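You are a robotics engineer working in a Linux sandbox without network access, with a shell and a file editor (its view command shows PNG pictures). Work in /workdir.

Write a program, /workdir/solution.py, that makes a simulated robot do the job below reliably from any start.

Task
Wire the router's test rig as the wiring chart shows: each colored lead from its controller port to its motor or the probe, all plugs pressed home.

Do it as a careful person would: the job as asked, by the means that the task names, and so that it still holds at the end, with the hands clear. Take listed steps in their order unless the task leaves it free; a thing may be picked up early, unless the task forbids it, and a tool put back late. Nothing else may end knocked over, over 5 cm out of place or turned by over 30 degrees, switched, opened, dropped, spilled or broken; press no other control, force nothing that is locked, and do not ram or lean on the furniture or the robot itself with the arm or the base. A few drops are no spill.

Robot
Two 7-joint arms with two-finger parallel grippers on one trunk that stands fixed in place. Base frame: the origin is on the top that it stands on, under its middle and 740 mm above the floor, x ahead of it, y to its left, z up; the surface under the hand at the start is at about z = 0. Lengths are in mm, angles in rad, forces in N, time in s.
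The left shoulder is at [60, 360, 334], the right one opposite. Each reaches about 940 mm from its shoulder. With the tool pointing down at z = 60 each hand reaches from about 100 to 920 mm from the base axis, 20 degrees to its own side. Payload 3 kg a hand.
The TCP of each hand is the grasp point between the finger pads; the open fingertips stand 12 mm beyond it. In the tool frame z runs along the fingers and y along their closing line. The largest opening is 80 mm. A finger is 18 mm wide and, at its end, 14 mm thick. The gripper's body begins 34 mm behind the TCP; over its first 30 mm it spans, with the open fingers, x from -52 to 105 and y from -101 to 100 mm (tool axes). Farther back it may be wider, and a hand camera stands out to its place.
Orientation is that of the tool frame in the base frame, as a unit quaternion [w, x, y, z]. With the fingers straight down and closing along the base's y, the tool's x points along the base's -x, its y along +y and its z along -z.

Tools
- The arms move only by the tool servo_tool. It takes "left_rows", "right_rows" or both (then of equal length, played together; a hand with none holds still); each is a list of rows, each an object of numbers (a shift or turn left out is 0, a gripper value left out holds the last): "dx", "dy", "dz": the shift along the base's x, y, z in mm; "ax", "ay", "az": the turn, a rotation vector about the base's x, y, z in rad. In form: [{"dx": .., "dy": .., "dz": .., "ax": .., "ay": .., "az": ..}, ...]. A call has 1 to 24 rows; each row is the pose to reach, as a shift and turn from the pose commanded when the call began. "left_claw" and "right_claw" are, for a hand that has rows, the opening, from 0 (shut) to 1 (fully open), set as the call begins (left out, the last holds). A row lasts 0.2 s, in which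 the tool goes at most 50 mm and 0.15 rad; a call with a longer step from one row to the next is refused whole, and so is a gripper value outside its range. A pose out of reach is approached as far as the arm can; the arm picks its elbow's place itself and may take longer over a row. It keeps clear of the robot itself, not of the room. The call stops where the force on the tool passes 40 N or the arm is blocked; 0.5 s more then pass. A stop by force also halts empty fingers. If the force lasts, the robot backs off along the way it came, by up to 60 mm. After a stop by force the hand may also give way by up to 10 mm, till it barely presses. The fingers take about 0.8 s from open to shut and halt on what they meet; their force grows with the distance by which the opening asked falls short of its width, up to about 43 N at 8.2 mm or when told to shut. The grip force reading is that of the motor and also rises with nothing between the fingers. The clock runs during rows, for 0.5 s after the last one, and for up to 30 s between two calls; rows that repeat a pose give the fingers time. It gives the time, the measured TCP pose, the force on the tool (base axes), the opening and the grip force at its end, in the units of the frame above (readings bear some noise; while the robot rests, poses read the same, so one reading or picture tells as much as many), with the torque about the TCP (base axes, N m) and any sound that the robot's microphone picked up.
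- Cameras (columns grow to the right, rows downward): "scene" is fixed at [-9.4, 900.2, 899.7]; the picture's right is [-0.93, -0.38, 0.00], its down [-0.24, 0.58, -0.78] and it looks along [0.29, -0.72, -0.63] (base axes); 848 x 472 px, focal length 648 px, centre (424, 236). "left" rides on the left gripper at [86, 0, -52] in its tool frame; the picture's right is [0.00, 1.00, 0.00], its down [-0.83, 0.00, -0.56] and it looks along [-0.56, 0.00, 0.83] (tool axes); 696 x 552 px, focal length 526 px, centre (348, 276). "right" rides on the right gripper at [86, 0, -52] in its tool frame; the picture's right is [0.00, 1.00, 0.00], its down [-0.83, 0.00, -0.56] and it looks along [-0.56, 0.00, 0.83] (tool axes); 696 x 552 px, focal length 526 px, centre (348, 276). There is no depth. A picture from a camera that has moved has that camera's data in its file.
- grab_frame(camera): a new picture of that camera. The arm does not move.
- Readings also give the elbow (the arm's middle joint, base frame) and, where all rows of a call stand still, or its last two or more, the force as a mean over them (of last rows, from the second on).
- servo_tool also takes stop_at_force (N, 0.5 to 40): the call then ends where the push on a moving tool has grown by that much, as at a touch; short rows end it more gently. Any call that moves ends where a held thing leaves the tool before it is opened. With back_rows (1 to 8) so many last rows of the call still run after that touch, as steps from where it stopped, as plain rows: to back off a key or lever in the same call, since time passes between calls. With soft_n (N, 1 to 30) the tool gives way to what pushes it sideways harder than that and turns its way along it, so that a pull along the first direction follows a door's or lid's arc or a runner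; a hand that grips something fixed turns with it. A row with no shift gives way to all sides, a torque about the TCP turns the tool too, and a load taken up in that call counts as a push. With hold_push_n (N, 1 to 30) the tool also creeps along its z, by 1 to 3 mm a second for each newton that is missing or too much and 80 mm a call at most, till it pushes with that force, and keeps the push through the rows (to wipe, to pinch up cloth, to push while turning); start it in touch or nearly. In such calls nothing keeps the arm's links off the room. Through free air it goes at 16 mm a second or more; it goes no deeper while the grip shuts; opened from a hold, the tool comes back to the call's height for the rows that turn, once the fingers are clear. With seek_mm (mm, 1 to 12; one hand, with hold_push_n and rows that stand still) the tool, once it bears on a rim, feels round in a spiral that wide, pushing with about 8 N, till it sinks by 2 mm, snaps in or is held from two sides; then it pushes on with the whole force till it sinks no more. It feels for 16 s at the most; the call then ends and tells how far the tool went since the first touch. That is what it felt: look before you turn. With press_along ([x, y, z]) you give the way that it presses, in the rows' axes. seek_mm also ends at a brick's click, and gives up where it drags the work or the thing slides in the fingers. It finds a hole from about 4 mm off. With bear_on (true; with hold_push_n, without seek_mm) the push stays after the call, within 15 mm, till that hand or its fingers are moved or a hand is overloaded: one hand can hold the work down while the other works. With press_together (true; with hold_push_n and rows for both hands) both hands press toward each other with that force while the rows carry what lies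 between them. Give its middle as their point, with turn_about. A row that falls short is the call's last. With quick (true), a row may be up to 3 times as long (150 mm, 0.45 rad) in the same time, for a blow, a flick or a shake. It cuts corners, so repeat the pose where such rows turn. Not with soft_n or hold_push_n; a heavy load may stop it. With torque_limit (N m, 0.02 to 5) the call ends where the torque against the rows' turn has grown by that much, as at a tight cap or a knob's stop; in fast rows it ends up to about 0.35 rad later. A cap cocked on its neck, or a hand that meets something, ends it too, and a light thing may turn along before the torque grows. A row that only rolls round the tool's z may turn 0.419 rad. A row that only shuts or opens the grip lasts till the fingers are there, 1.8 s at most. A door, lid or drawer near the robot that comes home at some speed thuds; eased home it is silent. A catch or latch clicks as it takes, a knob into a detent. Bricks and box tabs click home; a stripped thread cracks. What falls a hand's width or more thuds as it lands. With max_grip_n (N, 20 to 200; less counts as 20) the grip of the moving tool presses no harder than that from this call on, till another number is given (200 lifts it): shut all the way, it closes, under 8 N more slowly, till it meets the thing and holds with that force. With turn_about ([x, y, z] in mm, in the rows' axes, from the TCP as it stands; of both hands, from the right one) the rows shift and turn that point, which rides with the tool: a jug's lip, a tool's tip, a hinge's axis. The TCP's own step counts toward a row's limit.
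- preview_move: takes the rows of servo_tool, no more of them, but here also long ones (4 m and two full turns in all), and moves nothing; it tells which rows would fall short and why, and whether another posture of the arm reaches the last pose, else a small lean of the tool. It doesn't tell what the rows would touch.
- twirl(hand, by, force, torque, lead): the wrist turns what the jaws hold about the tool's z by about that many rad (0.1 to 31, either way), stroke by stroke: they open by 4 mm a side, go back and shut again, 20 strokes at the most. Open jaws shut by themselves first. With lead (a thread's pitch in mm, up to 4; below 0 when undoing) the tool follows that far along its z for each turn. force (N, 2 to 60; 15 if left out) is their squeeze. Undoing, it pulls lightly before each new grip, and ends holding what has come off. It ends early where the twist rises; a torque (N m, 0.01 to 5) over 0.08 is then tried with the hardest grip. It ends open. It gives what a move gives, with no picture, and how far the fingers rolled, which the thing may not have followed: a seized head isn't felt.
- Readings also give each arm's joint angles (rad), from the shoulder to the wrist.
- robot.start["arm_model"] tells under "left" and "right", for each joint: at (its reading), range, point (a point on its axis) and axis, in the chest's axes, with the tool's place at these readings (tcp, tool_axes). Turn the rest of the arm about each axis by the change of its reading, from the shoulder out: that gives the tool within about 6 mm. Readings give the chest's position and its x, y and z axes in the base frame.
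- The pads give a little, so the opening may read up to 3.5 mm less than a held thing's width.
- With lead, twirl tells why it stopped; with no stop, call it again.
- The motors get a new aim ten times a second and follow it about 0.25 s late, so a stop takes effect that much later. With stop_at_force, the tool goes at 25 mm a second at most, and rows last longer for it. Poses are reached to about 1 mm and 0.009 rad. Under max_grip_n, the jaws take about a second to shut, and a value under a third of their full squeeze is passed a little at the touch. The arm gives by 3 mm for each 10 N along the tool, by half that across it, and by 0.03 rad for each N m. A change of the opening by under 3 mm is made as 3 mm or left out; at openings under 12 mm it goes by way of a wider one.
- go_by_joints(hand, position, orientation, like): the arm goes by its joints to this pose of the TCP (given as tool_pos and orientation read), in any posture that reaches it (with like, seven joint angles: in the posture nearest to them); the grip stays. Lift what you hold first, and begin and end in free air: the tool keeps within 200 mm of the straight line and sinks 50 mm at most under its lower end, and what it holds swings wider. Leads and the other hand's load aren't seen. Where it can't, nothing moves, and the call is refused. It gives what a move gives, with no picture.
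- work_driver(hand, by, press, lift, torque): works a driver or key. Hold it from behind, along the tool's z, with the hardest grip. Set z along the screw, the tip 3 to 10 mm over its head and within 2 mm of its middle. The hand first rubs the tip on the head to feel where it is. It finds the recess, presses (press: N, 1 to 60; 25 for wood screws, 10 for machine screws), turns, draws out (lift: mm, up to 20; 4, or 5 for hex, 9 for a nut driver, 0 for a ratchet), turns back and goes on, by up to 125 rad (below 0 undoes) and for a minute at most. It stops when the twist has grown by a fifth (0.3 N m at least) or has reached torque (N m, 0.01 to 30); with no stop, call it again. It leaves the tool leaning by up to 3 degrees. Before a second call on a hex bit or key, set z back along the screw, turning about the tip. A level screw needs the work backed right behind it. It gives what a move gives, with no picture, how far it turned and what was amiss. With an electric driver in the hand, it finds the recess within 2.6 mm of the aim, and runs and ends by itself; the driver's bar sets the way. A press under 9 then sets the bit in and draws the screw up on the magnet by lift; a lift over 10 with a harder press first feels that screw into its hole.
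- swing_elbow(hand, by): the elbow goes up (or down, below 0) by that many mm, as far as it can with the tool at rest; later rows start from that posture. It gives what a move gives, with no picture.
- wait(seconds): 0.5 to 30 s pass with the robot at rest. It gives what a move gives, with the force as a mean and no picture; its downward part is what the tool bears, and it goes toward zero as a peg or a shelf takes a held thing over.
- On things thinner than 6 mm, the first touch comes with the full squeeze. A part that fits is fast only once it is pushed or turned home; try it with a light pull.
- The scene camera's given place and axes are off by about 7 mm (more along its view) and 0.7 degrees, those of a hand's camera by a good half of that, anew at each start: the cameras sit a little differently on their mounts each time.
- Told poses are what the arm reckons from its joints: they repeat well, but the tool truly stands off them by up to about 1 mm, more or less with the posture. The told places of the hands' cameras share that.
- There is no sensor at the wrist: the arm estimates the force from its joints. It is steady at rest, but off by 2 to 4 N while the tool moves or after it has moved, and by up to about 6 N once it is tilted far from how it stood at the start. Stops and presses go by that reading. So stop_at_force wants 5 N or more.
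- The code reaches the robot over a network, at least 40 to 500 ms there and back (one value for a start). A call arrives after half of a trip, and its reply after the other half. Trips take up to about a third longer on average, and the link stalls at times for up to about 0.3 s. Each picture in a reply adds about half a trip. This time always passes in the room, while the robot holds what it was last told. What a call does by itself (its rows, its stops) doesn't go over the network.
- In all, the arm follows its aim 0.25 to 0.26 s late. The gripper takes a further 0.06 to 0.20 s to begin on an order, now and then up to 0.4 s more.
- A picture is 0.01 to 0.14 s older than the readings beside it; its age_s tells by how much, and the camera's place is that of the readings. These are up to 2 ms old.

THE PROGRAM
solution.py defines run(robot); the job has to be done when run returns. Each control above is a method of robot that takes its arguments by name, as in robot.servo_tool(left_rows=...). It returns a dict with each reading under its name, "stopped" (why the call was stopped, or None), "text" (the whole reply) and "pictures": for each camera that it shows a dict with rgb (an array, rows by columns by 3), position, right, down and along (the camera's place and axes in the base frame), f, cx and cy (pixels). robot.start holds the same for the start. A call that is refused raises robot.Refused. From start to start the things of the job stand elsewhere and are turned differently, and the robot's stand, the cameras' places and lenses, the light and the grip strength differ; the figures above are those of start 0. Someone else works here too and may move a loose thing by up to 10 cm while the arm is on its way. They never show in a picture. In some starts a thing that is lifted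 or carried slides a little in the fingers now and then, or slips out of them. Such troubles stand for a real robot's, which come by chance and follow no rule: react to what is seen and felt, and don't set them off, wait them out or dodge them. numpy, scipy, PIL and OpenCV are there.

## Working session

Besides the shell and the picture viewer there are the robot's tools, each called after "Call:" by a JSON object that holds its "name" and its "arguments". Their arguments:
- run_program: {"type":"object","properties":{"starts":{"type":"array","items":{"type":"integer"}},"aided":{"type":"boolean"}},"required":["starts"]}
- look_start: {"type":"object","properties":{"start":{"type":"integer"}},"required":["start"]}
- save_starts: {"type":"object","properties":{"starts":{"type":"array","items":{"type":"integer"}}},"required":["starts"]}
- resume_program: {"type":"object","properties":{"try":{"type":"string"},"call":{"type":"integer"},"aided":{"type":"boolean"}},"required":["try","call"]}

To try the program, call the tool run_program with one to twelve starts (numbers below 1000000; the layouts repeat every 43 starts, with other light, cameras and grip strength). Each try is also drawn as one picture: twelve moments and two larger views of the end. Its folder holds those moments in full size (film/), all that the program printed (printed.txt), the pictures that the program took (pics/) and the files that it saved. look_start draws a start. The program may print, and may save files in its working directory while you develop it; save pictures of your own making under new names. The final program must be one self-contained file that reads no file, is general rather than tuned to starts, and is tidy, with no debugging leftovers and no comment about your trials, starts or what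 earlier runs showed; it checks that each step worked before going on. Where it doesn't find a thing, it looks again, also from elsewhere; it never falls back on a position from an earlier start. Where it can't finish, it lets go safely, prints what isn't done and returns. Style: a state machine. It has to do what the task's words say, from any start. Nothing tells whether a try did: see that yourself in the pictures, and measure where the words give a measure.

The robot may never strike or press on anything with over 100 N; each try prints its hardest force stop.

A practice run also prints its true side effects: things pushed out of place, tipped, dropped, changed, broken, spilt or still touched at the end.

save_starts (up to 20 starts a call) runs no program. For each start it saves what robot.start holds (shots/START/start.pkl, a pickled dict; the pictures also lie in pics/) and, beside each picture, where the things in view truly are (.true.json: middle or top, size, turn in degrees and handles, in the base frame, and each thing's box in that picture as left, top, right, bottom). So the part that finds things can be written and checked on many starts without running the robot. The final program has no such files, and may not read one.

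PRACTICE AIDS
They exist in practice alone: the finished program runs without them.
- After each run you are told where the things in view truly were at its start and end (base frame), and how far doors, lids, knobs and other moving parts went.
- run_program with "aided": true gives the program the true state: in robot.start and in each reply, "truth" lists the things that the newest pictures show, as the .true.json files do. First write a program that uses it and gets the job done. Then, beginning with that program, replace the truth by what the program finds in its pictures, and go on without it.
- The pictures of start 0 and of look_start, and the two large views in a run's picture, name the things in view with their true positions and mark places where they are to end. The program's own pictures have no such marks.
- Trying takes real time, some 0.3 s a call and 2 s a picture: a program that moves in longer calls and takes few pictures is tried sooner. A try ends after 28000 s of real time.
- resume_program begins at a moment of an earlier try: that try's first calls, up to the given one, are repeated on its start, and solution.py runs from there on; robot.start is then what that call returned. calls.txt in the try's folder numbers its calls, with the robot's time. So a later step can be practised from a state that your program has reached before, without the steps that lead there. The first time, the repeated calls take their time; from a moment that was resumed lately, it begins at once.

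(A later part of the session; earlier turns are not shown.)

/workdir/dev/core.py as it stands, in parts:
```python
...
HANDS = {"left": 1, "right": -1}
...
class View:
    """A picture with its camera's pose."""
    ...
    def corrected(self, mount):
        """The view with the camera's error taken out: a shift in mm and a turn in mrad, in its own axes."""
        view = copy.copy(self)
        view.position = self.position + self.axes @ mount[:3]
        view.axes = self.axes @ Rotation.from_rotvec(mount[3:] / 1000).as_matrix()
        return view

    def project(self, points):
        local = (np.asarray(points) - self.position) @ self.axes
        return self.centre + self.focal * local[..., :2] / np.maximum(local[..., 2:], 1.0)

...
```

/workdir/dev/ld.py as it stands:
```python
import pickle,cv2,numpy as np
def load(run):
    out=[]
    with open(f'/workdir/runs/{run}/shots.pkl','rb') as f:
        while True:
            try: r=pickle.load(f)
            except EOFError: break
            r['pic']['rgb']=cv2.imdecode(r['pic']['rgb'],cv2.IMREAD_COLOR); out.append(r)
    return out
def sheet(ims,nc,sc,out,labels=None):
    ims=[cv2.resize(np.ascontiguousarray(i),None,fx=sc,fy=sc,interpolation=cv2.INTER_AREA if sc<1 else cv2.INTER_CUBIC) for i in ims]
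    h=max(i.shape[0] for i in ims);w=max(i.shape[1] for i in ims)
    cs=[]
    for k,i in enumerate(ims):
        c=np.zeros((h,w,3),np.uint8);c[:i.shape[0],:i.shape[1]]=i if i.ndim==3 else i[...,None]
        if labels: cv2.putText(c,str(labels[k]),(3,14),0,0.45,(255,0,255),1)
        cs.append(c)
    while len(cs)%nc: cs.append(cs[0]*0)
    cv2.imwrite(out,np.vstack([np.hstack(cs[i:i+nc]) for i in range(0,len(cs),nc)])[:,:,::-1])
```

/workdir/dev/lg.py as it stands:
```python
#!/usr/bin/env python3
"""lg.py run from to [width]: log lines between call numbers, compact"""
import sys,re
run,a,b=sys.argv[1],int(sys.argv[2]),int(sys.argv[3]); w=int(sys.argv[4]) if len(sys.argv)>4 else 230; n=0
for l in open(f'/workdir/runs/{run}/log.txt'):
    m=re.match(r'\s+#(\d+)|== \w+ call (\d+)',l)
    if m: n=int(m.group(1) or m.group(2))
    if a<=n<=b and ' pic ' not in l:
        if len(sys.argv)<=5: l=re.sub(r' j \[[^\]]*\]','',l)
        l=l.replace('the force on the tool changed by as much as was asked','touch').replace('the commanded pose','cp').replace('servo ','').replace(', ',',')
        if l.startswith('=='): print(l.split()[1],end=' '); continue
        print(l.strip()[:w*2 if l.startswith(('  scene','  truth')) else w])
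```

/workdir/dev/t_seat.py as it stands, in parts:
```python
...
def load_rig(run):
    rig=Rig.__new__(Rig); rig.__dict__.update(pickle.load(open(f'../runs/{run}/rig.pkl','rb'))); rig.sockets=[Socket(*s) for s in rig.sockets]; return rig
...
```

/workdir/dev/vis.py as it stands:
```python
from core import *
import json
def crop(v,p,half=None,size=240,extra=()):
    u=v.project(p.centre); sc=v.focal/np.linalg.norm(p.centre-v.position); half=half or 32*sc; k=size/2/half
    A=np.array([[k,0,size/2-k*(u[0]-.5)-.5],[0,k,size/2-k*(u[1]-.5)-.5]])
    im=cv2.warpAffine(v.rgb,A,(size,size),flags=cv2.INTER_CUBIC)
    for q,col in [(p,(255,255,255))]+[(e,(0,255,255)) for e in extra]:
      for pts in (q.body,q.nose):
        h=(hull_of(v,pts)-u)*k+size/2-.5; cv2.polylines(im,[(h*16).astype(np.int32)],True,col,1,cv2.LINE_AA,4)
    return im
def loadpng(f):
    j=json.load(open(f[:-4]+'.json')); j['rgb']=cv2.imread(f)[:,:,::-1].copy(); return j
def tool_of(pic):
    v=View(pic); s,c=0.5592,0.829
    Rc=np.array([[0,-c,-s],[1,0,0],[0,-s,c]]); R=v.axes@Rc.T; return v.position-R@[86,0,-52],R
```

```bash
cd /workdir/dev; cat > top.py <<'E'
"""top.py RUN:N ... : top-down mosaic of the survey pair at/after call N"""
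from t_seat import *
def top(run,n,k=0.62):
    rig=load_rig(run); R=[r for r in load(run) if r['tag']=='SURVEY']; R=[r for r in R if r['n']>=n][:2] or R[-2:]
    X,Y=np.meshgrid(np.arange(560,60,-1/k),np.arange(620,-620,-1/k),indexing='ij'); P=np.stack([X,Y,0*X+5],-1); out=np.zeros(X.shape+(3,),np.uint8)
    for r in R:
        v=View(r['pic']).corrected(rig.mounts[r['cam']]); u=v.project(P).astype(np.float32)-.5
        im=cv2.remap(v.rgb,u[...,0],u[...,1],cv2.INTER_LINEAR); im=np.clip(im*(190/np.percentile(v.rgb,70)),0,255).astype(np.uint8); m=(Y*HANDS[r['cam']]>=-30*HANDS[r['cam']]); out[m]=im[m]
    return out,f"{run} {R[0]['n']}"
if __name__=='__main__':
    T=[top(a.split(':')[0],int(a.split(':')[1])) for a in sys.argv[1:]]
    sheet([t[0] for t in T],2,1,'g.png',[t[1] for t in T])
E
python3 top.py 024_start10:262 024_start10:430 024_start12:999 024_start22:320 024_start22:430 024_start22:999 024_start7:300 024_start7:999
```

```text
(no output)
```

View /workdir/dev/g.png

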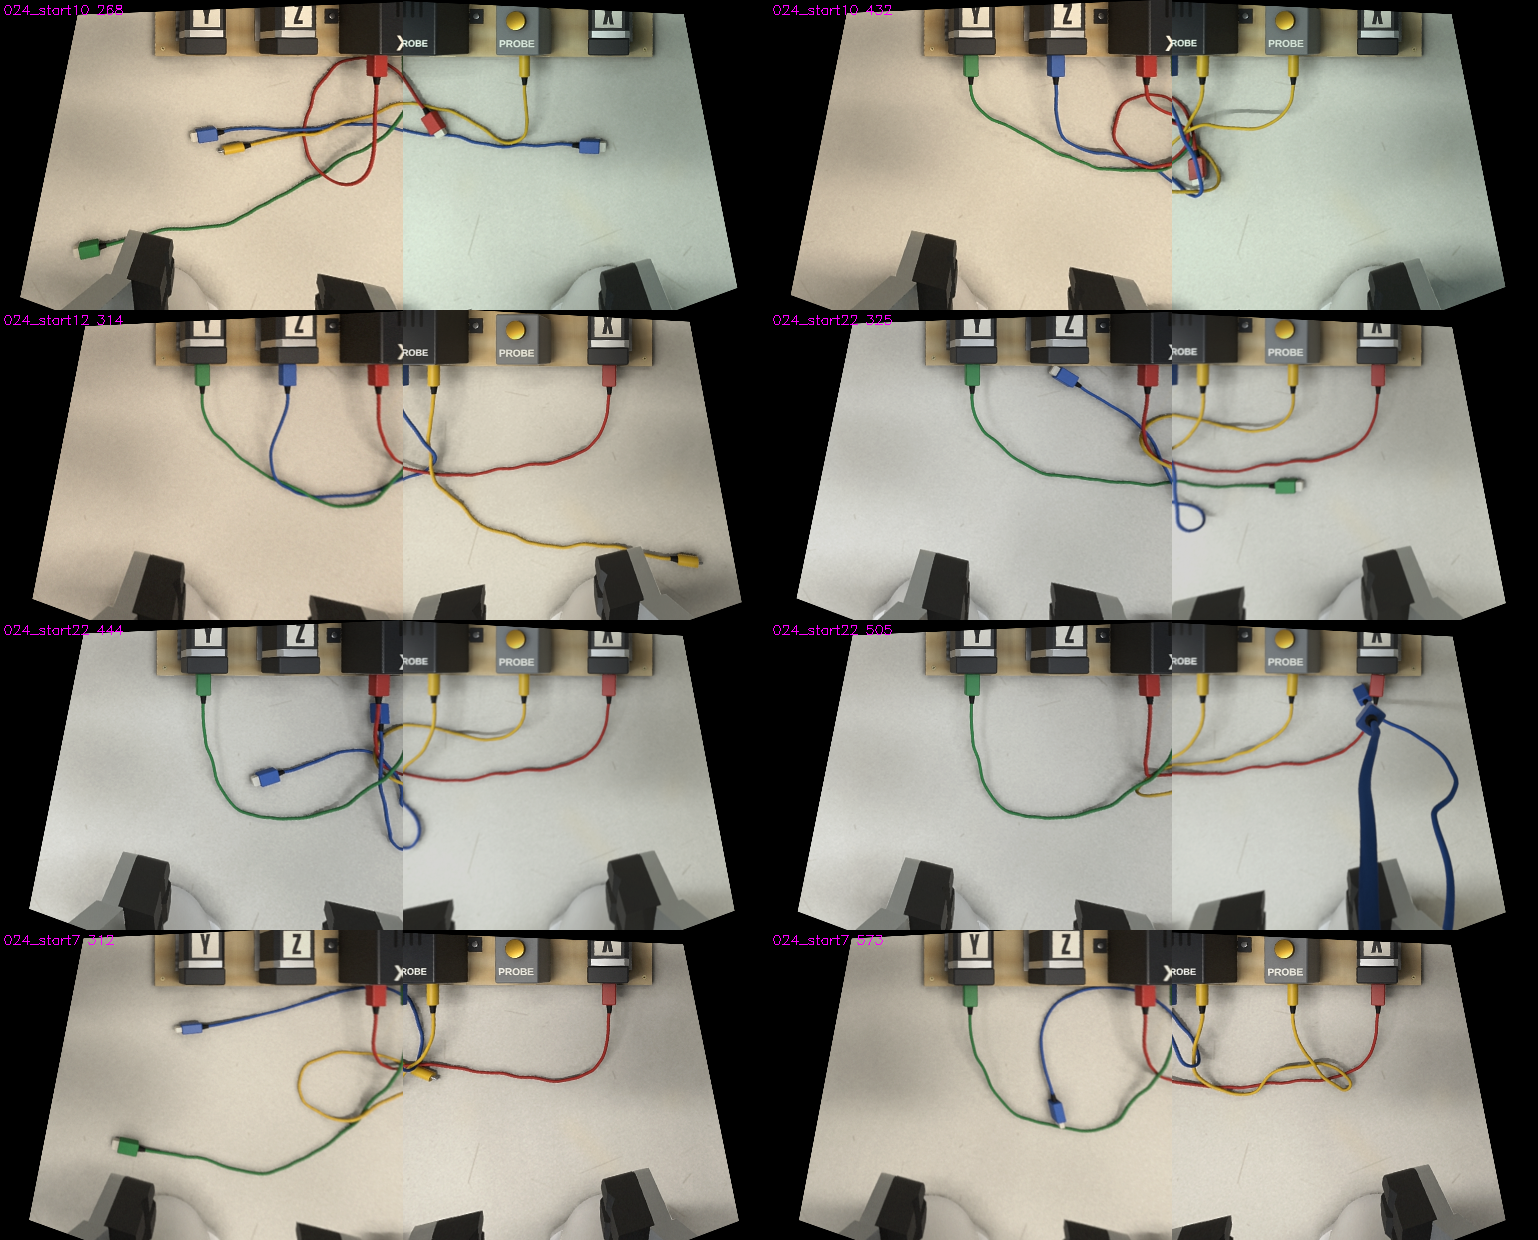

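```bash
cd /workdir; f(){ echo "--- $1 $2"; python3 dev/lg.py $1 $2 $3 230 | grep -v "^scene\|preview" | cut -c1-${4:-190}; }; f 024_start10 486 490; f 024_start10 505 509 | tail -4; f 024_start10 436 440; f 024_start22 357 362; f 024_start22 489 506; python3 dev/lg.py 024_start12 312 320 230 | cut -c1-200
```

```text
--- 024_start10 486
grasp CABLE left r(281.4,-81.7,7.3 h-163 p0.06 r-0.12 s0.62 cov) [329.32  62.77  13.5 ] lean 0.00 cost 68 -> the X motor r(458,48,46 h1 t90) r(285,-80,10 h15 t90)
GRASP #487 t=768.4 l n=4 [329.1,62.4,29.3] F [-0.6,1.7,2.1] w 22.3
#488 t=770.4 l n=6 [329.1,62.9,17.0] F [-0.5,2.0,2.0] w 22.3 {'stop_at_force': 6} stopped in row 6 (left hand): touch; cp now li
#489 t=771.5 l n=2 [329.3,62.9,16.9] F [-0.5,1.3,2.7] w 22.3 {'stop_at_force': 6} stopped in row 2 (left hand): touch; cp now li
#490 t=772.7 l n=1 [329.2,63.1,17.3] F [-0.6,1.8,2.1] w 0.0
FAILED in GRASP
RELEASE 
#508 t=799.2 r n=2 [330.9,56.5,17.2] F [1.0,-1.3,1.9] w 22.0 {'stop_at_force': 6} stopped in row 2 (right hand): touch; cp now l
#509 t=800.4 r n=1 [330.9,56.6,17.6] F [-0.2,-0.8,1.9] w 0.0
FAILED in GRASP
RELEASE 
--- 024_start10 436
INSPECT #438 t=687.0 r n=20 [366.0,-78.6,172.4] F [-0.4,-1.5,-0.2] w 32.0
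#439 t=688.7 r n=6 [293.5,-79.0,84.5] F [1.4,-1.6,0.2] w 32.0
FAILED in INSPECT
grasp SIDES right r(290.6,-79.7,7.5 h-165 p-0.00 r0.00 s0.70) [293.46 -78.93  19.5 ] lean 0.20 cost 102 -> the X motor r(458,48,46 h1 t90) r(295,-74,13 h7 t96)
RELEASE SURVEY 
--- 024_start22 357
#358 t=572.1 l n=20 [333.1,82.7,84.7] F [1.5,1.8,1.4] w 22.2
grasp CABLE left b(451.7,141.7,6.9 h59 p-0.10 r-0.05 s0.94) [325.44  72.94  13.5 ] lean 0.00 cost 66 -> the Z motor b(452,144,9 h-122 t94) b(457,-55,46 h-4 t90)
GRASP #360 t=574.5 l n=7 [325.6,73.3,29.6] F [1.8,-0.5,0.9] w 22.2
#361 t=576.3 l n=6 [325.4,72.7,13.2] F [2.2,0.2,1.6] w 22.2 {'stop_at_force': 6}
#362 t=577.5 l n=1 [325.4,72.6,13.2] F [2.2,0.1,1.6] w 0.0
FAILED in GRASP
RELEASE 
--- 024_start22 489
grasp CABLE right b(418.2,36.1,1.2 h0 p0.12 r-0.06 s0.74 EDGE) [249.56  -5.94  13.5 ] lean 0.00 cost 76 -> the controller's Z port b(458,180,45 h-180 t92) b(407,39,14 h104 t76)
GRASP #490 t=792.5 r n=6 [249.4,-5.8,29.4] F [0.4,-0.1,1.4] w 22.2
#491 t=794.3 r n=6 [249.9,-5.8,13.5] F [-0.6,-0.6,1.9] w 22.2 {'stop_at_force': 6}
#492 t=795.5 r n=1 [249.9,-5.7,13.6] F [-0.4,-0.6,1.9] w 3.9
DRAG #493 t=800.0 r n=20 [250.0,62.8,39.5] F [1.3,-1.9,1.7] w 3.9 {'stop_at_force': 8}
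#494 t=804.6 r n=20 [251.0,161.6,39.5] F [-0.2,-2.7,-1.2] w 3.9 {'stop_at_force': 8}
#495 t=809.2 r n=20 [251.3,259.8,39.3] F [-0.2,-3.1,1.0] w 3.9 {'stop_at_force': 8}
#496 t=811.1 r n=12 [252.3,287.3,39.7] F [-0.8,-4.5,1.1] w 3.9 {'stop_at_force': 8}  {'right hand out of reach,approached as far as the arm can': "row 7 (row 7: the arm would meet the robot'
#497 t=812.5 r n=4 [252.3,286.9,20.3] F [-1.3,-4.3,1.9] w 3.9 {'stop_at_force': 8}
RELEASE #498 t=813.4 r n=1 [251.8,287.7,20.1] F [-1.6,-3.3,0.9] w 21.8
SURVEY #499 t=814.5 r n=3 [251.6,286.9,79.4] F [0.7,-2.5,0.5] w 21.8
#501 t=819.2 r n=20 [403.9,-190.8,327.1] F [-0.5,3.1,1.9] w 21.8   {'heard': 'pop'}
#502 t=820.9 r n=6 [413.8,-374.8,380.0] F [-1.9,0.3,1.9] w 21.8
#504 t=823.7 l n=11 [414.5,374.7,380.4] F [1.5,1.5,-0.2] w 32.0
truth g(458,305,46 h0 t90) g(458,-4,46 h0 t89) y(458,-108,46 h-1 t90) y(457,-239,46 h177 t90) r(458,47,47 h1 t88) r(457,-363,46 h-5 t90) b(441,-338,23 h-152 t41) b(443,-375,232 h53 t10)
PLAN 
#313 t=546.0 l n=11 [414.1,374.7,380.1] F [1.0,-1.0,0.2] w 31.4
scene y(157,-487 h-97 s0.9)  filled 10111111
truth g(458,305,46 h0 t89) g(458,-5,46 h0 t90) y(458,-108,46 h-180 t90) y(159,-486,8 h82 t90) r(458,47,46 h1 t89) r(458,-365,46 h0 t89) b(458,180,46 h0 t89) b(458,-56,46 h0 t90)
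PLAN #316 t=549.9 l n=6 [399.3,620.3,400.3] F [-0.7,-2.6,1.9] w 31.4
#316 t=549.9 r n=6 [400.4,-620.3,400.3] F [-0.2,1.3,0.3] w 31.4
grasp SIDES right b(352.1,354.8,7.5 h118 p-0.00 r0.00 s0.96) [353.8 352.1  15.7] lean -0.20 cost 12 -> the Z motor
GIVE_UP #318 t=553.2 l n=11 [414.3,375.1,380.4] F [-1.5,2.0,-0.5] w 31.4
#320 t=557.2 r n=11 [414.9,-375.9,380.0] F [-0.8,0.7,0.5] w 31.4
TRAIL  ySbx+ gSx+ rEx rS+ bE bSbx+ bEx gSx+ rE rS+ bR1x!WITH@288 bSbx+ bSbx | t=557.2 real 846
```

```bash
cd /workdir; ls; ls dev dev/src; wc -l dev/src/*.py; ls runs | tail -15
```

```text
__pycache__
dev
pics
runs
shots
solution.py
start0
dev:
ba0.py
base0.py
build.sh
cam.py
core.py
devlog.py
ed.py
exp.sh
g.png
grid.py
last.sh
layouts.py
ld.py
lg.py
m0.png
m1.png
m2.png
m3.png
mont.py
mounts12.pkl
mounts12b.pkl
src
t_col.py
t_edge.py
t_find.py
t_hand.py
t_held.py
t_held2.py
t_held3.py
t_held4.py
t_plan.py
t_rigs.py
t_seat.py
t_shape.py
tail_collect.py
tail_log.py
top.py
vis.py
x1.py
x2.py
x3.py
x4.py

dev/src:
a_head.py
b_camera.py
c_rig.py
d_plugs.py
e_arm.py
f_plan.py
g_job.py
   97 dev/src/a_head.py
   94 dev/src/b_camera.py
  195 dev/src/c_rig.py
  290 dev/src/d_plugs.py
  211 dev/src/e_arm.py
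  298 dev/src/f_plan.py
  313 dev/src/g_job.py
 1498 total
023_start34
023_start4
023_start8
024_start1
024_start10
024_start11
024_start12
024_start13
024_start22
024_start3
024_start4
024_start5
024_start6
024_start7
024_start9
```

```bash
cd /workdir/dev/src; cat a_head.py b_camera.py c_rig.py
```

```text
"""Wire the router's test rig: each lead from its controller port to its motor or the probe.

Both hand cameras are first calibrated on the sockets' white rims, which also locates the sockets.
Then one plug after the other is found, gripped by its sides, measured in the hand and pressed home.
A plug that lies where the hand has no room for that grip is first moved to a free place.
Lengths are in mm, angles in rad, forces in N; poses are in the base frame.
"""
import copy
import itertools
from collections import Counter
from dataclasses import dataclass, field, replace
from enum import Enum, auto
from functools import cached_property, partial

import cv2
import numpy as np
from scipy.ndimage import map_coordinates
from scipy.sparse.csgraph import dijkstra
from scipy.spatial import KDTree
from scipy.spatial.transform import Rotation

CHART = {"red": "X", "green": "Y", "blue": "Z", "yellow": "PROBE"}
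# Hue, its tolerance (degrees) and the least saturation of each lead.
TINTS = {"red": (2, 18, 0.33), "green": (138, 35, 0.25), "blue": (222, 22, 0.3), "yellow": (46, 10, 0.47)}
HANDS = {"left": 1, "right": -1}
UP = np.array([0.0, 0.0, 1.0])

# The rig. Depths count from the plane of the sockets.
SOCKET_HEIGHT = 46.0
RIM = np.array([28.9, 21.2])
BOARD_LEDGE, BOARD_HEIGHT, BOARD_DEPTH = 5.0, 14.0, 125.0
CONTROLLER_TOP, DEVICE_TOP = 88.0, 79.0

# The plugs, measured from the middle of the colored body.
BODY = np.array([32.0, 19.7, 15.0])
NOSE_TIP = 26.0
SEATED_DEPTH = 17.0
CABLE, LEAD_SPAN = 5.0, 600.0

# How far a fit may shift a plug along its own axes and turn it about them.
FAR_SLACK = np.array([8.0, 8.0, 1.0, 0.05, 0.05, 0.4])
NEAR_SLACK = np.array([8.0, 8.0, 4.0, 0.2, 0.1, 0.4])
HELD_SLACK = np.array([5.0, 1.0, 4.0, 0.03, 0.12, 0.03])
SEATED_SLACK = np.array([6.0, 2.0, 0.3, 0.01, 0.02, 0.03])

# The hands.
PAD_SQUASH = 1.0
CAMERA = np.array([86.0, 0.0, -52.0])
WRIST = 207.0
CARRY_HEIGHT = 80.0
CORRIDOR = 380.0


def unit(v):
    return np.asarray(v, float) / np.linalg.norm(v, axis=-1, keepdims=True)


def turn(axis, angle):
    return Rotation.from_rotvec(unit(axis) * angle).as_matrix()


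def rotvec(matrix):
    return Rotation.from_matrix(matrix).as_rotvec()


def wrap(angle):
    return (angle + np.pi) % (2 * np.pi) - np.pi


def level(heading):
    return np.stack([np.cos(heading), np.sin(heading), 0 * heading], -1)


def tool_axes(heading, lean):
    """Fingers down, the camera on the side of `heading`, the fingertips leaning that way by `lean`."""
    return turn(UP, heading) @ turn([0, 1, 0], -lean) @ np.diag([1.0, -1.0, -1.0])


def leant(axes, more):
    return axes @ turn([0, 1, 0], more)


def raised(pose, height):
    return np.array([*pose[0][:2], max(pose[0][2], height)]), pose[1]


def robust_fit(errors, slack, tolerances, weight=1.0):
    """The change, of about `slack` at most, that brings the bulk of `errors(change)` near zero."""
    change = np.zeros(len(slack))
    for tolerance in tolerances:
        error = errors(change)
        slopes = np.column_stack([errors(change + step) - error for step in np.diag(slack) / 500]) * 500
        weighted = slopes.T * weight / (tolerance ** 2 + error ** 2)
        change -= slack * np.linalg.solve(weighted @ slopes + np.eye(len(slack)), weighted @ error + change / slack)
    return change


# ---------------------------------------------------------------- cameras

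class View:
    """A picture with its camera's pose."""

    def __init__(self, picture):
        self.rgb = np.asarray(picture["rgb"])
        self.focal = picture["f"]
        self.centre = np.array([picture["cx"], picture["cy"]])
        self.position = np.array(picture["position"])
        self.axes = np.column_stack([picture["right"], picture["down"], picture["along"]])

    def corrected(self, mount):
        """The view with the camera's error taken out: a shift in mm and a turn in mrad, in its own axes."""
        view = copy.copy(self)
        view.position = self.position + self.axes @ mount[:3]
        view.axes = self.axes @ Rotation.from_rotvec(mount[3:] / 1000).as_matrix()
        return view

    def project(self, points):
        local = (np.asarray(points) - self.position) @ self.axes
        return self.centre + self.focal * local[..., :2] / np.maximum(local[..., 2:], 1.0)

    def scale(self, point):
        """Pixels for each mm at that point."""
        return self.focal / np.linalg.norm(point - self.position)

    def rays(self, pixels):
        flat = (np.asarray(pixels) - self.centre) / self.focal
        return np.concatenate([flat, np.ones(flat.shape[:-1] + (1,))], -1) @ self.axes.T

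    def on_plane(self, pixels, point, normal):
        rays = self.rays(pixels)
        return self.position + rays * (((point - self.position) @ normal) / (rays @ normal))[..., None]

    def at_height(self, pixels, z):
        return self.on_plane(pixels, z * UP, UP)

    def holds(self, pixels, margin=0):
        return np.all((pixels > margin) & (pixels < np.array(self.rgb.shape[1::-1]) - margin), -1)

    def shows(self, points, margin=0):
        return self.holds(self.project(points), margin)

    @cached_property
    def grey(self):
        return self.rgb.astype(np.float32).mean(2)

    @cached_property
    def hsv(self):
        """Hue, saturation and value, with the color cast taken out by the pale surfaces."""
        rgb = cv2.GaussianBlur(self.rgb.astype(np.float32), (0, 0), 0.6)
        some = rgb[::4, ::4].reshape(-1, 3)
        top = some.max(1)
        pale = some[(top > 0.5 * np.percentile(top, 80)) & (top < 250) & (some.min(1) > 0.68 * top)]
        cast = np.median(pale / pale.mean(1, keepdims=True), 0) if len(pale) > 100 else np.ones(3, np.float32)
        return cv2.cvtColor(np.minimum(rgb / cast / 255, 1), cv2.COLOR_RGB2HSV)

    @cached_property
    def brightness(self):
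        return self.hsv[..., 2] / np.percentile(self.hsv[::4, ::4, 2], 70)

    @cached_property
    def chroma(self):
        return self.hsv[..., 1] * self.brightness

    @cached_property
    def masks(self):
        hue, saturation = self.hsv[..., 0], self.hsv[..., 1]
        masks = {color: (np.abs((hue - middle + 180) % 360 - 180) < spread) & (saturation > least) & (self.chroma > 0.09)
                 for color, (middle, spread, least) in TINTS.items()}
        return {color: cv2.medianBlur(mask.astype(np.uint8), 3) for color, mask in masks.items()}

    @cached_property
    def any_color(self):
        return np.bitwise_or.reduce(list(self.masks.values()))


def sample(image, pixels, order=1):
    return map_coordinates(image, [pixels[..., 1] - 0.5, pixels[..., 0] - 0.5], order=order, mode="nearest")


def falling_edges(image, pixels, normals, reach):
    """Offsets along `normals` at which `image` falls most steeply."""
    steps = np.arange(-reach - 2, reach + 2.01, 0.5)
    profile = sample(image, pixels[:, None] + steps[None, :, None] * normals[:, None])
    slope = -np.gradient(profile, axis=1)
    peak = slope[:, 4:-4].argmax(1) + 4
    top = slope[np.arange(len(peak)), peak]
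    near = np.abs(steps[None] - steps[peak][:, None]) < 2.1
    weight = np.clip(slope - 0.35 * top[:, None], 0, None) * near + 1e-9 * near
    return (weight * steps).sum(1) / weight.sum(1)


# ---------------------------------------------------------------- the rig

@dataclass(eq=False)
class Socket:
    """`depths` tells how deep each camera saw the plug sit after it had been pressed home."""
    label: str
    on_controller: bool
    point: np.ndarray
    filled: bool = False
    depths: dict = field(default_factory=dict)

    @property
    def color(self):
        return next(color for color, label in CHART.items() if label == self.label)

    @property
    def name(self):
        if self.on_controller:
            return f"the controller's {self.label} port"
        return "the probe" if self.label == "PROBE" else f"the {self.label} motor"


@dataclass
class Rim:
    """A socket's white rim in one picture: its rough middle, pixels on its edges and the side of each."""
    hand: str
    view: View
    middle: np.ndarray
    pixels: np.ndarray
    sides: np.ndarray


def find_rims(hand, view):
    smooth = cv2.GaussianBlur(view.grey, (0, 0), 0.7)
    rims = []
    for threshold in range(45, 225, 12):
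        contours, tree = cv2.findContours((smooth > threshold).astype(np.uint8), cv2.RETR_CCOMP,
                                          cv2.CHAIN_APPROX_NONE)
        for contour, links in zip(contours, tree[0] if contours else []):
            if links[3] >= 0 or links[2] < 0 or not 50 < len(contour) < 900:
                continue
            pixels = contour[:, 0] + 0.5
            rays = unit(view.rays(pixels))
            if rays[:, 0].min() < 0.2 or rays[:, 2].max() > -0.2:
                continue
            outline = view.on_plane(pixels, view.at_height(pixels.mean(0), SOCKET_HEIGHT), level(0.0))
            size = np.ptp(outline[:, 1:], axis=0)
            middle = (outline.max(0) + outline.min(0)) / 2
            if (np.abs(size / RIM - 1).max() < 0.2 and view.shows(outline, 6).all()
                    and cv2.contourArea(outline[:, 1:].astype(np.float32)) > 0.88 * size.prod()
                    and all(np.linalg.norm(middle - rim.middle) > 15 for rim in rims)):
                rims.append(Rim(hand, view, middle, *rim_edges(view, middle, size)))
    return rims


def rim_edges(view, middle, size):
    run = np.linspace(-1, 1, 8)[:, None]
    sides = np.repeat([[1, 0], [-1, 0], [0, 1], [0, -1]], len(run), axis=0).astype(float)
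    along = np.abs(sides[:, ::-1])
    points = middle + np.pad(sides * size / 2 + along * np.tile(run, (4, 1)) * (size / 2 - 4.5), ((0, 0), (1, 0)))
    pixels = view.project(points)
    normals = unit(view.project(points + np.pad(along, ((0, 0), (1, 0)))) - pixels)[:, ::-1] * [1, -1]
    outward = view.project(points + np.pad(sides, ((0, 0), (1, 0)))) - pixels
    normals *= np.sign((outward * normals).sum(1))[:, None]
    return pixels + falling_edges(view.grey, pixels, normals, 3)[:, None] * normals, sides


def read_label(view, point, across):
    """How well each label fits the socket at `point`: a round hole is a probe's, the others bear a letter."""
    def patch(half_width, low, high, step):
        u, v = np.meshgrid(np.linspace(half_width, -half_width, 40), np.arange(high, low, -step))
        return sample(view.grey, view.project(point + u[..., None] * across + v[..., None] * UP))

    face = patch(12, -1.5, 1.5, 0.5).mean(0)
    if face[9:12].mean() + face[28:31].mean() > face[18:22].mean() + face[:2].mean():
        return {"PROBE": 1.0}
    strokes = {"X": [(0, 0, 1, 1), (1, 0, 0, 1)],
               "Y": [(0, 0, 0.5, 0.55), (1, 0, 0.5, 0.55), (0.5, 0.55, 0.5, 1)],
               "Z": [(0, 0, 1, 0), (1, 0, 0, 1), (0, 1, 1, 1)]}
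    patches = [patch(0.9 * half, 18 - half, 30 + half, half / 20) for half in (7, 8, 9, 10)]
    scores = {}
    for letter, lines in strokes.items():
        drawn = np.zeros((40, 40), np.float32)
        for x0, y0, x1, y1 in (6 + 27 * np.array(lines)).round().astype(int).tolist():
            cv2.line(drawn, (x0, y0), (x1, y1), 1.0, 4)
        scores[letter] = max(0.0, *(cv2.matchTemplate(seen, drawn, cv2.TM_CCOEFF_NORMED).max() for seen in patches))
    return scores


def calibrate(rims, groups):
    """Fit both cameras' errors, the sockets' plane and each group's place in it to the rims' edges.

    Returns the cameras' errors, the plane's origin and heading, the sockets' points and each rim's misfit.
    """
    pixels, sides = np.array([r.pixels for r in rims]), np.array([r.sides for r in rims])
    places, told = np.array([r.view.position for r in rims]), np.array([r.view.axes for r in rims])
    rays = np.array([r.view.rays(r.pixels) @ r.view.axes for r in rims])
    camera = np.array([list(HANDS).index(r.hand) for r in rims])
    middles = np.array([r.middle for r in rims])
    sight = middles - places
    scale = np.array([r.view.focal for r in rims]) / np.linalg.norm(sight, axis=1)
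    scale = scale[:, None] * np.where(sides[..., 0] != 0, 1.0, np.hypot(*unit(sight)[:, :2].T)[:, None])
    rough = np.array([middles[groups == g, 1].mean() for g in range(groups.max() + 1)])

    def layout(x):
        origin, heading = np.array([np.median(middles[:, 0]) + x[12], 0, 0]), x[14] / 1000
        points = origin + (rough + x[16:])[:, None] * level(heading + np.pi / 2) + (SOCKET_HEIGHT + x[13]) * UP
        return x[:12].reshape(2, 6), origin, heading, points

    def errors(x):
        mounts, _, heading, points = layout(x)
        axes = turn(UP, heading)
        eyes = (places + np.einsum("nij,nj->ni", told, mounts[camera, :3]) - points[groups]) @ axes
        ways = rays @ (told @ Rotation.from_rotvec(mounts[:, 3:] / 1000).as_matrix()[camera]).transpose(0, 2, 1) @ axes
        hits = eyes[:, None, 1:] - ways[..., 1:] * eyes[:, None, :1] / ways[..., :1]
        return (((hits * sides).sum(2) - np.abs(sides) @ RIM / 2) * scale - x[15]).ravel()

    slack = np.concatenate([np.tile([6, 6, 8, 9, 9, 9], 2), [20, 0.15, 30, 0.5], np.full(len(rough), 20)])
    fit = robust_fit(errors, slack, np.geomspace(10, 0.4, 12), 0.2)
    return *layout(fit), np.sqrt((errors(fit).reshape(pixels.shape[:2]) ** 2).mean(1))


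def in_groups(rims):
    """The rims that lie in the common plane, sorted along it, and the number of the socket that each shows."""
    face = np.median([rim.middle[0] for rim in rims])
    rims = sorted((rim for rim in rims if abs(rim.middle[0] - face) < 45), key=lambda rim: rim.middle[1])
    return rims, np.concatenate([[0], np.cumsum(np.diff([rim.middle[1] for rim in rims]) > 20)])


class Rig:
    """The sockets with their labels, and the errors of the hand cameras."""

    def __init__(self, rims):
        rims, groups = in_groups(rims)
        misfit = calibrate(rims, groups)[-1]
        rims, groups = in_groups([rim for rim, e in zip(rims, misfit) if e <= max(1.0, np.median(misfit))])
        mounts, self.origin, self.heading, points, _ = calibrate(rims, groups)
        self.mounts, self.axes = dict(zip(HANDS, mounts)), turn(UP, self.heading)
        self.sightings = {hand: len({id(rim.view) for rim in rims if rim.hand == hand}) for hand in HANDS}
        self.sockets = []
        for g, point in enumerate(points):
            votes = Counter()
            for rim in itertools.compress(rims, groups == g):
                scores = read_label(rim.view.corrected(self.mounts[rim.hand]), point, self.axes[:, 1])
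                votes.update({label: score ** 4 for label, score in scores.items()})
            in_row = np.sum(np.linalg.norm(points - point, axis=1) < 70) > 1
            self.sockets.append(Socket(votes.most_common(1)[0][0], bool(in_row), point))

    @property
    def complete(self):
        found = sorted((s.label, s.on_controller) for s in self.sockets)
        wanted = sorted(itertools.product(CHART.values(), (False, True)))
        return found == wanted and min(self.sightings.values()) >= 4

    def local(self, points):
        """Depth behind the sockets' plane, place along the rig, height."""
        return (np.asarray(points) - self.origin) @ self.axes

    def seated(self, socket):
        """The plug as it sits when it is home."""
        return Plug(socket.color, socket.point - SEATED_DEPTH * self.axes[:, 0], self.axes)

    def blocks(self):
        """The housings and the plugs in them, as boxes in the rig's axes: rows of (low corner, high corner)."""
        places = {socket: self.local(socket.point)[1] for socket in self.sockets}
        ports = [y for socket, y in places.items() if socket.on_controller]
        boxes = [([0, min(ports) - 31, 0], [BOARD_DEPTH, max(ports) + 31, CONTROLLER_TOP])]
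        for socket, y in places.items():
            if not socket.on_controller:
                boxes.append(([0, y - 32, 0], [BOARD_DEPTH, y + 32, DEVICE_TOP]))
            if socket.filled:
                boxes.append(([-37, y - 12, SOCKET_HEIGHT - 9], [0, y + 12, SOCKET_HEIGHT + 9]))
                boxes.append(([-60, y - 4, SOCKET_HEIGHT - 8], [0, y + 4, SOCKET_HEIGHT + 4]))
        return np.array(boxes, float)

    def clearance(self, points):
        """How far the nearest of the points is from the blocks, the board and whatever stands behind it."""
        blocks = self.blocks()
        board = [[-BOARD_LEDGE, blocks[:, 0, 1].min() - 15, 0], [BOARD_DEPTH, blocks[:, 1, 1].max() + 15, BOARD_HEIGHT]]
        behind = [[BOARD_DEPTH, -2000, 0], [2000, 2000, 300]]
        low, high = np.concatenate([blocks, [board, behind]]).transpose(1, 0, 2)
        local = self.local(points)[:, None]
        return np.maximum(low - local, local - high).max(2).min()

    def hides(self, eye, points):
        """For each point, whether a block lies between it and the eye."""
        eye = self.local(eye)
        ways = self.local(points) - eye + 1e-9
        hidden = np.zeros(len(ways), bool)
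        for low, high in self.blocks():
            first, last = (low - eye) / ways, (high - eye) / ways
            hidden |= np.minimum(first, last).max(1) < np.minimum(np.maximum(first, last).min(1), 1)
        return hidden
```

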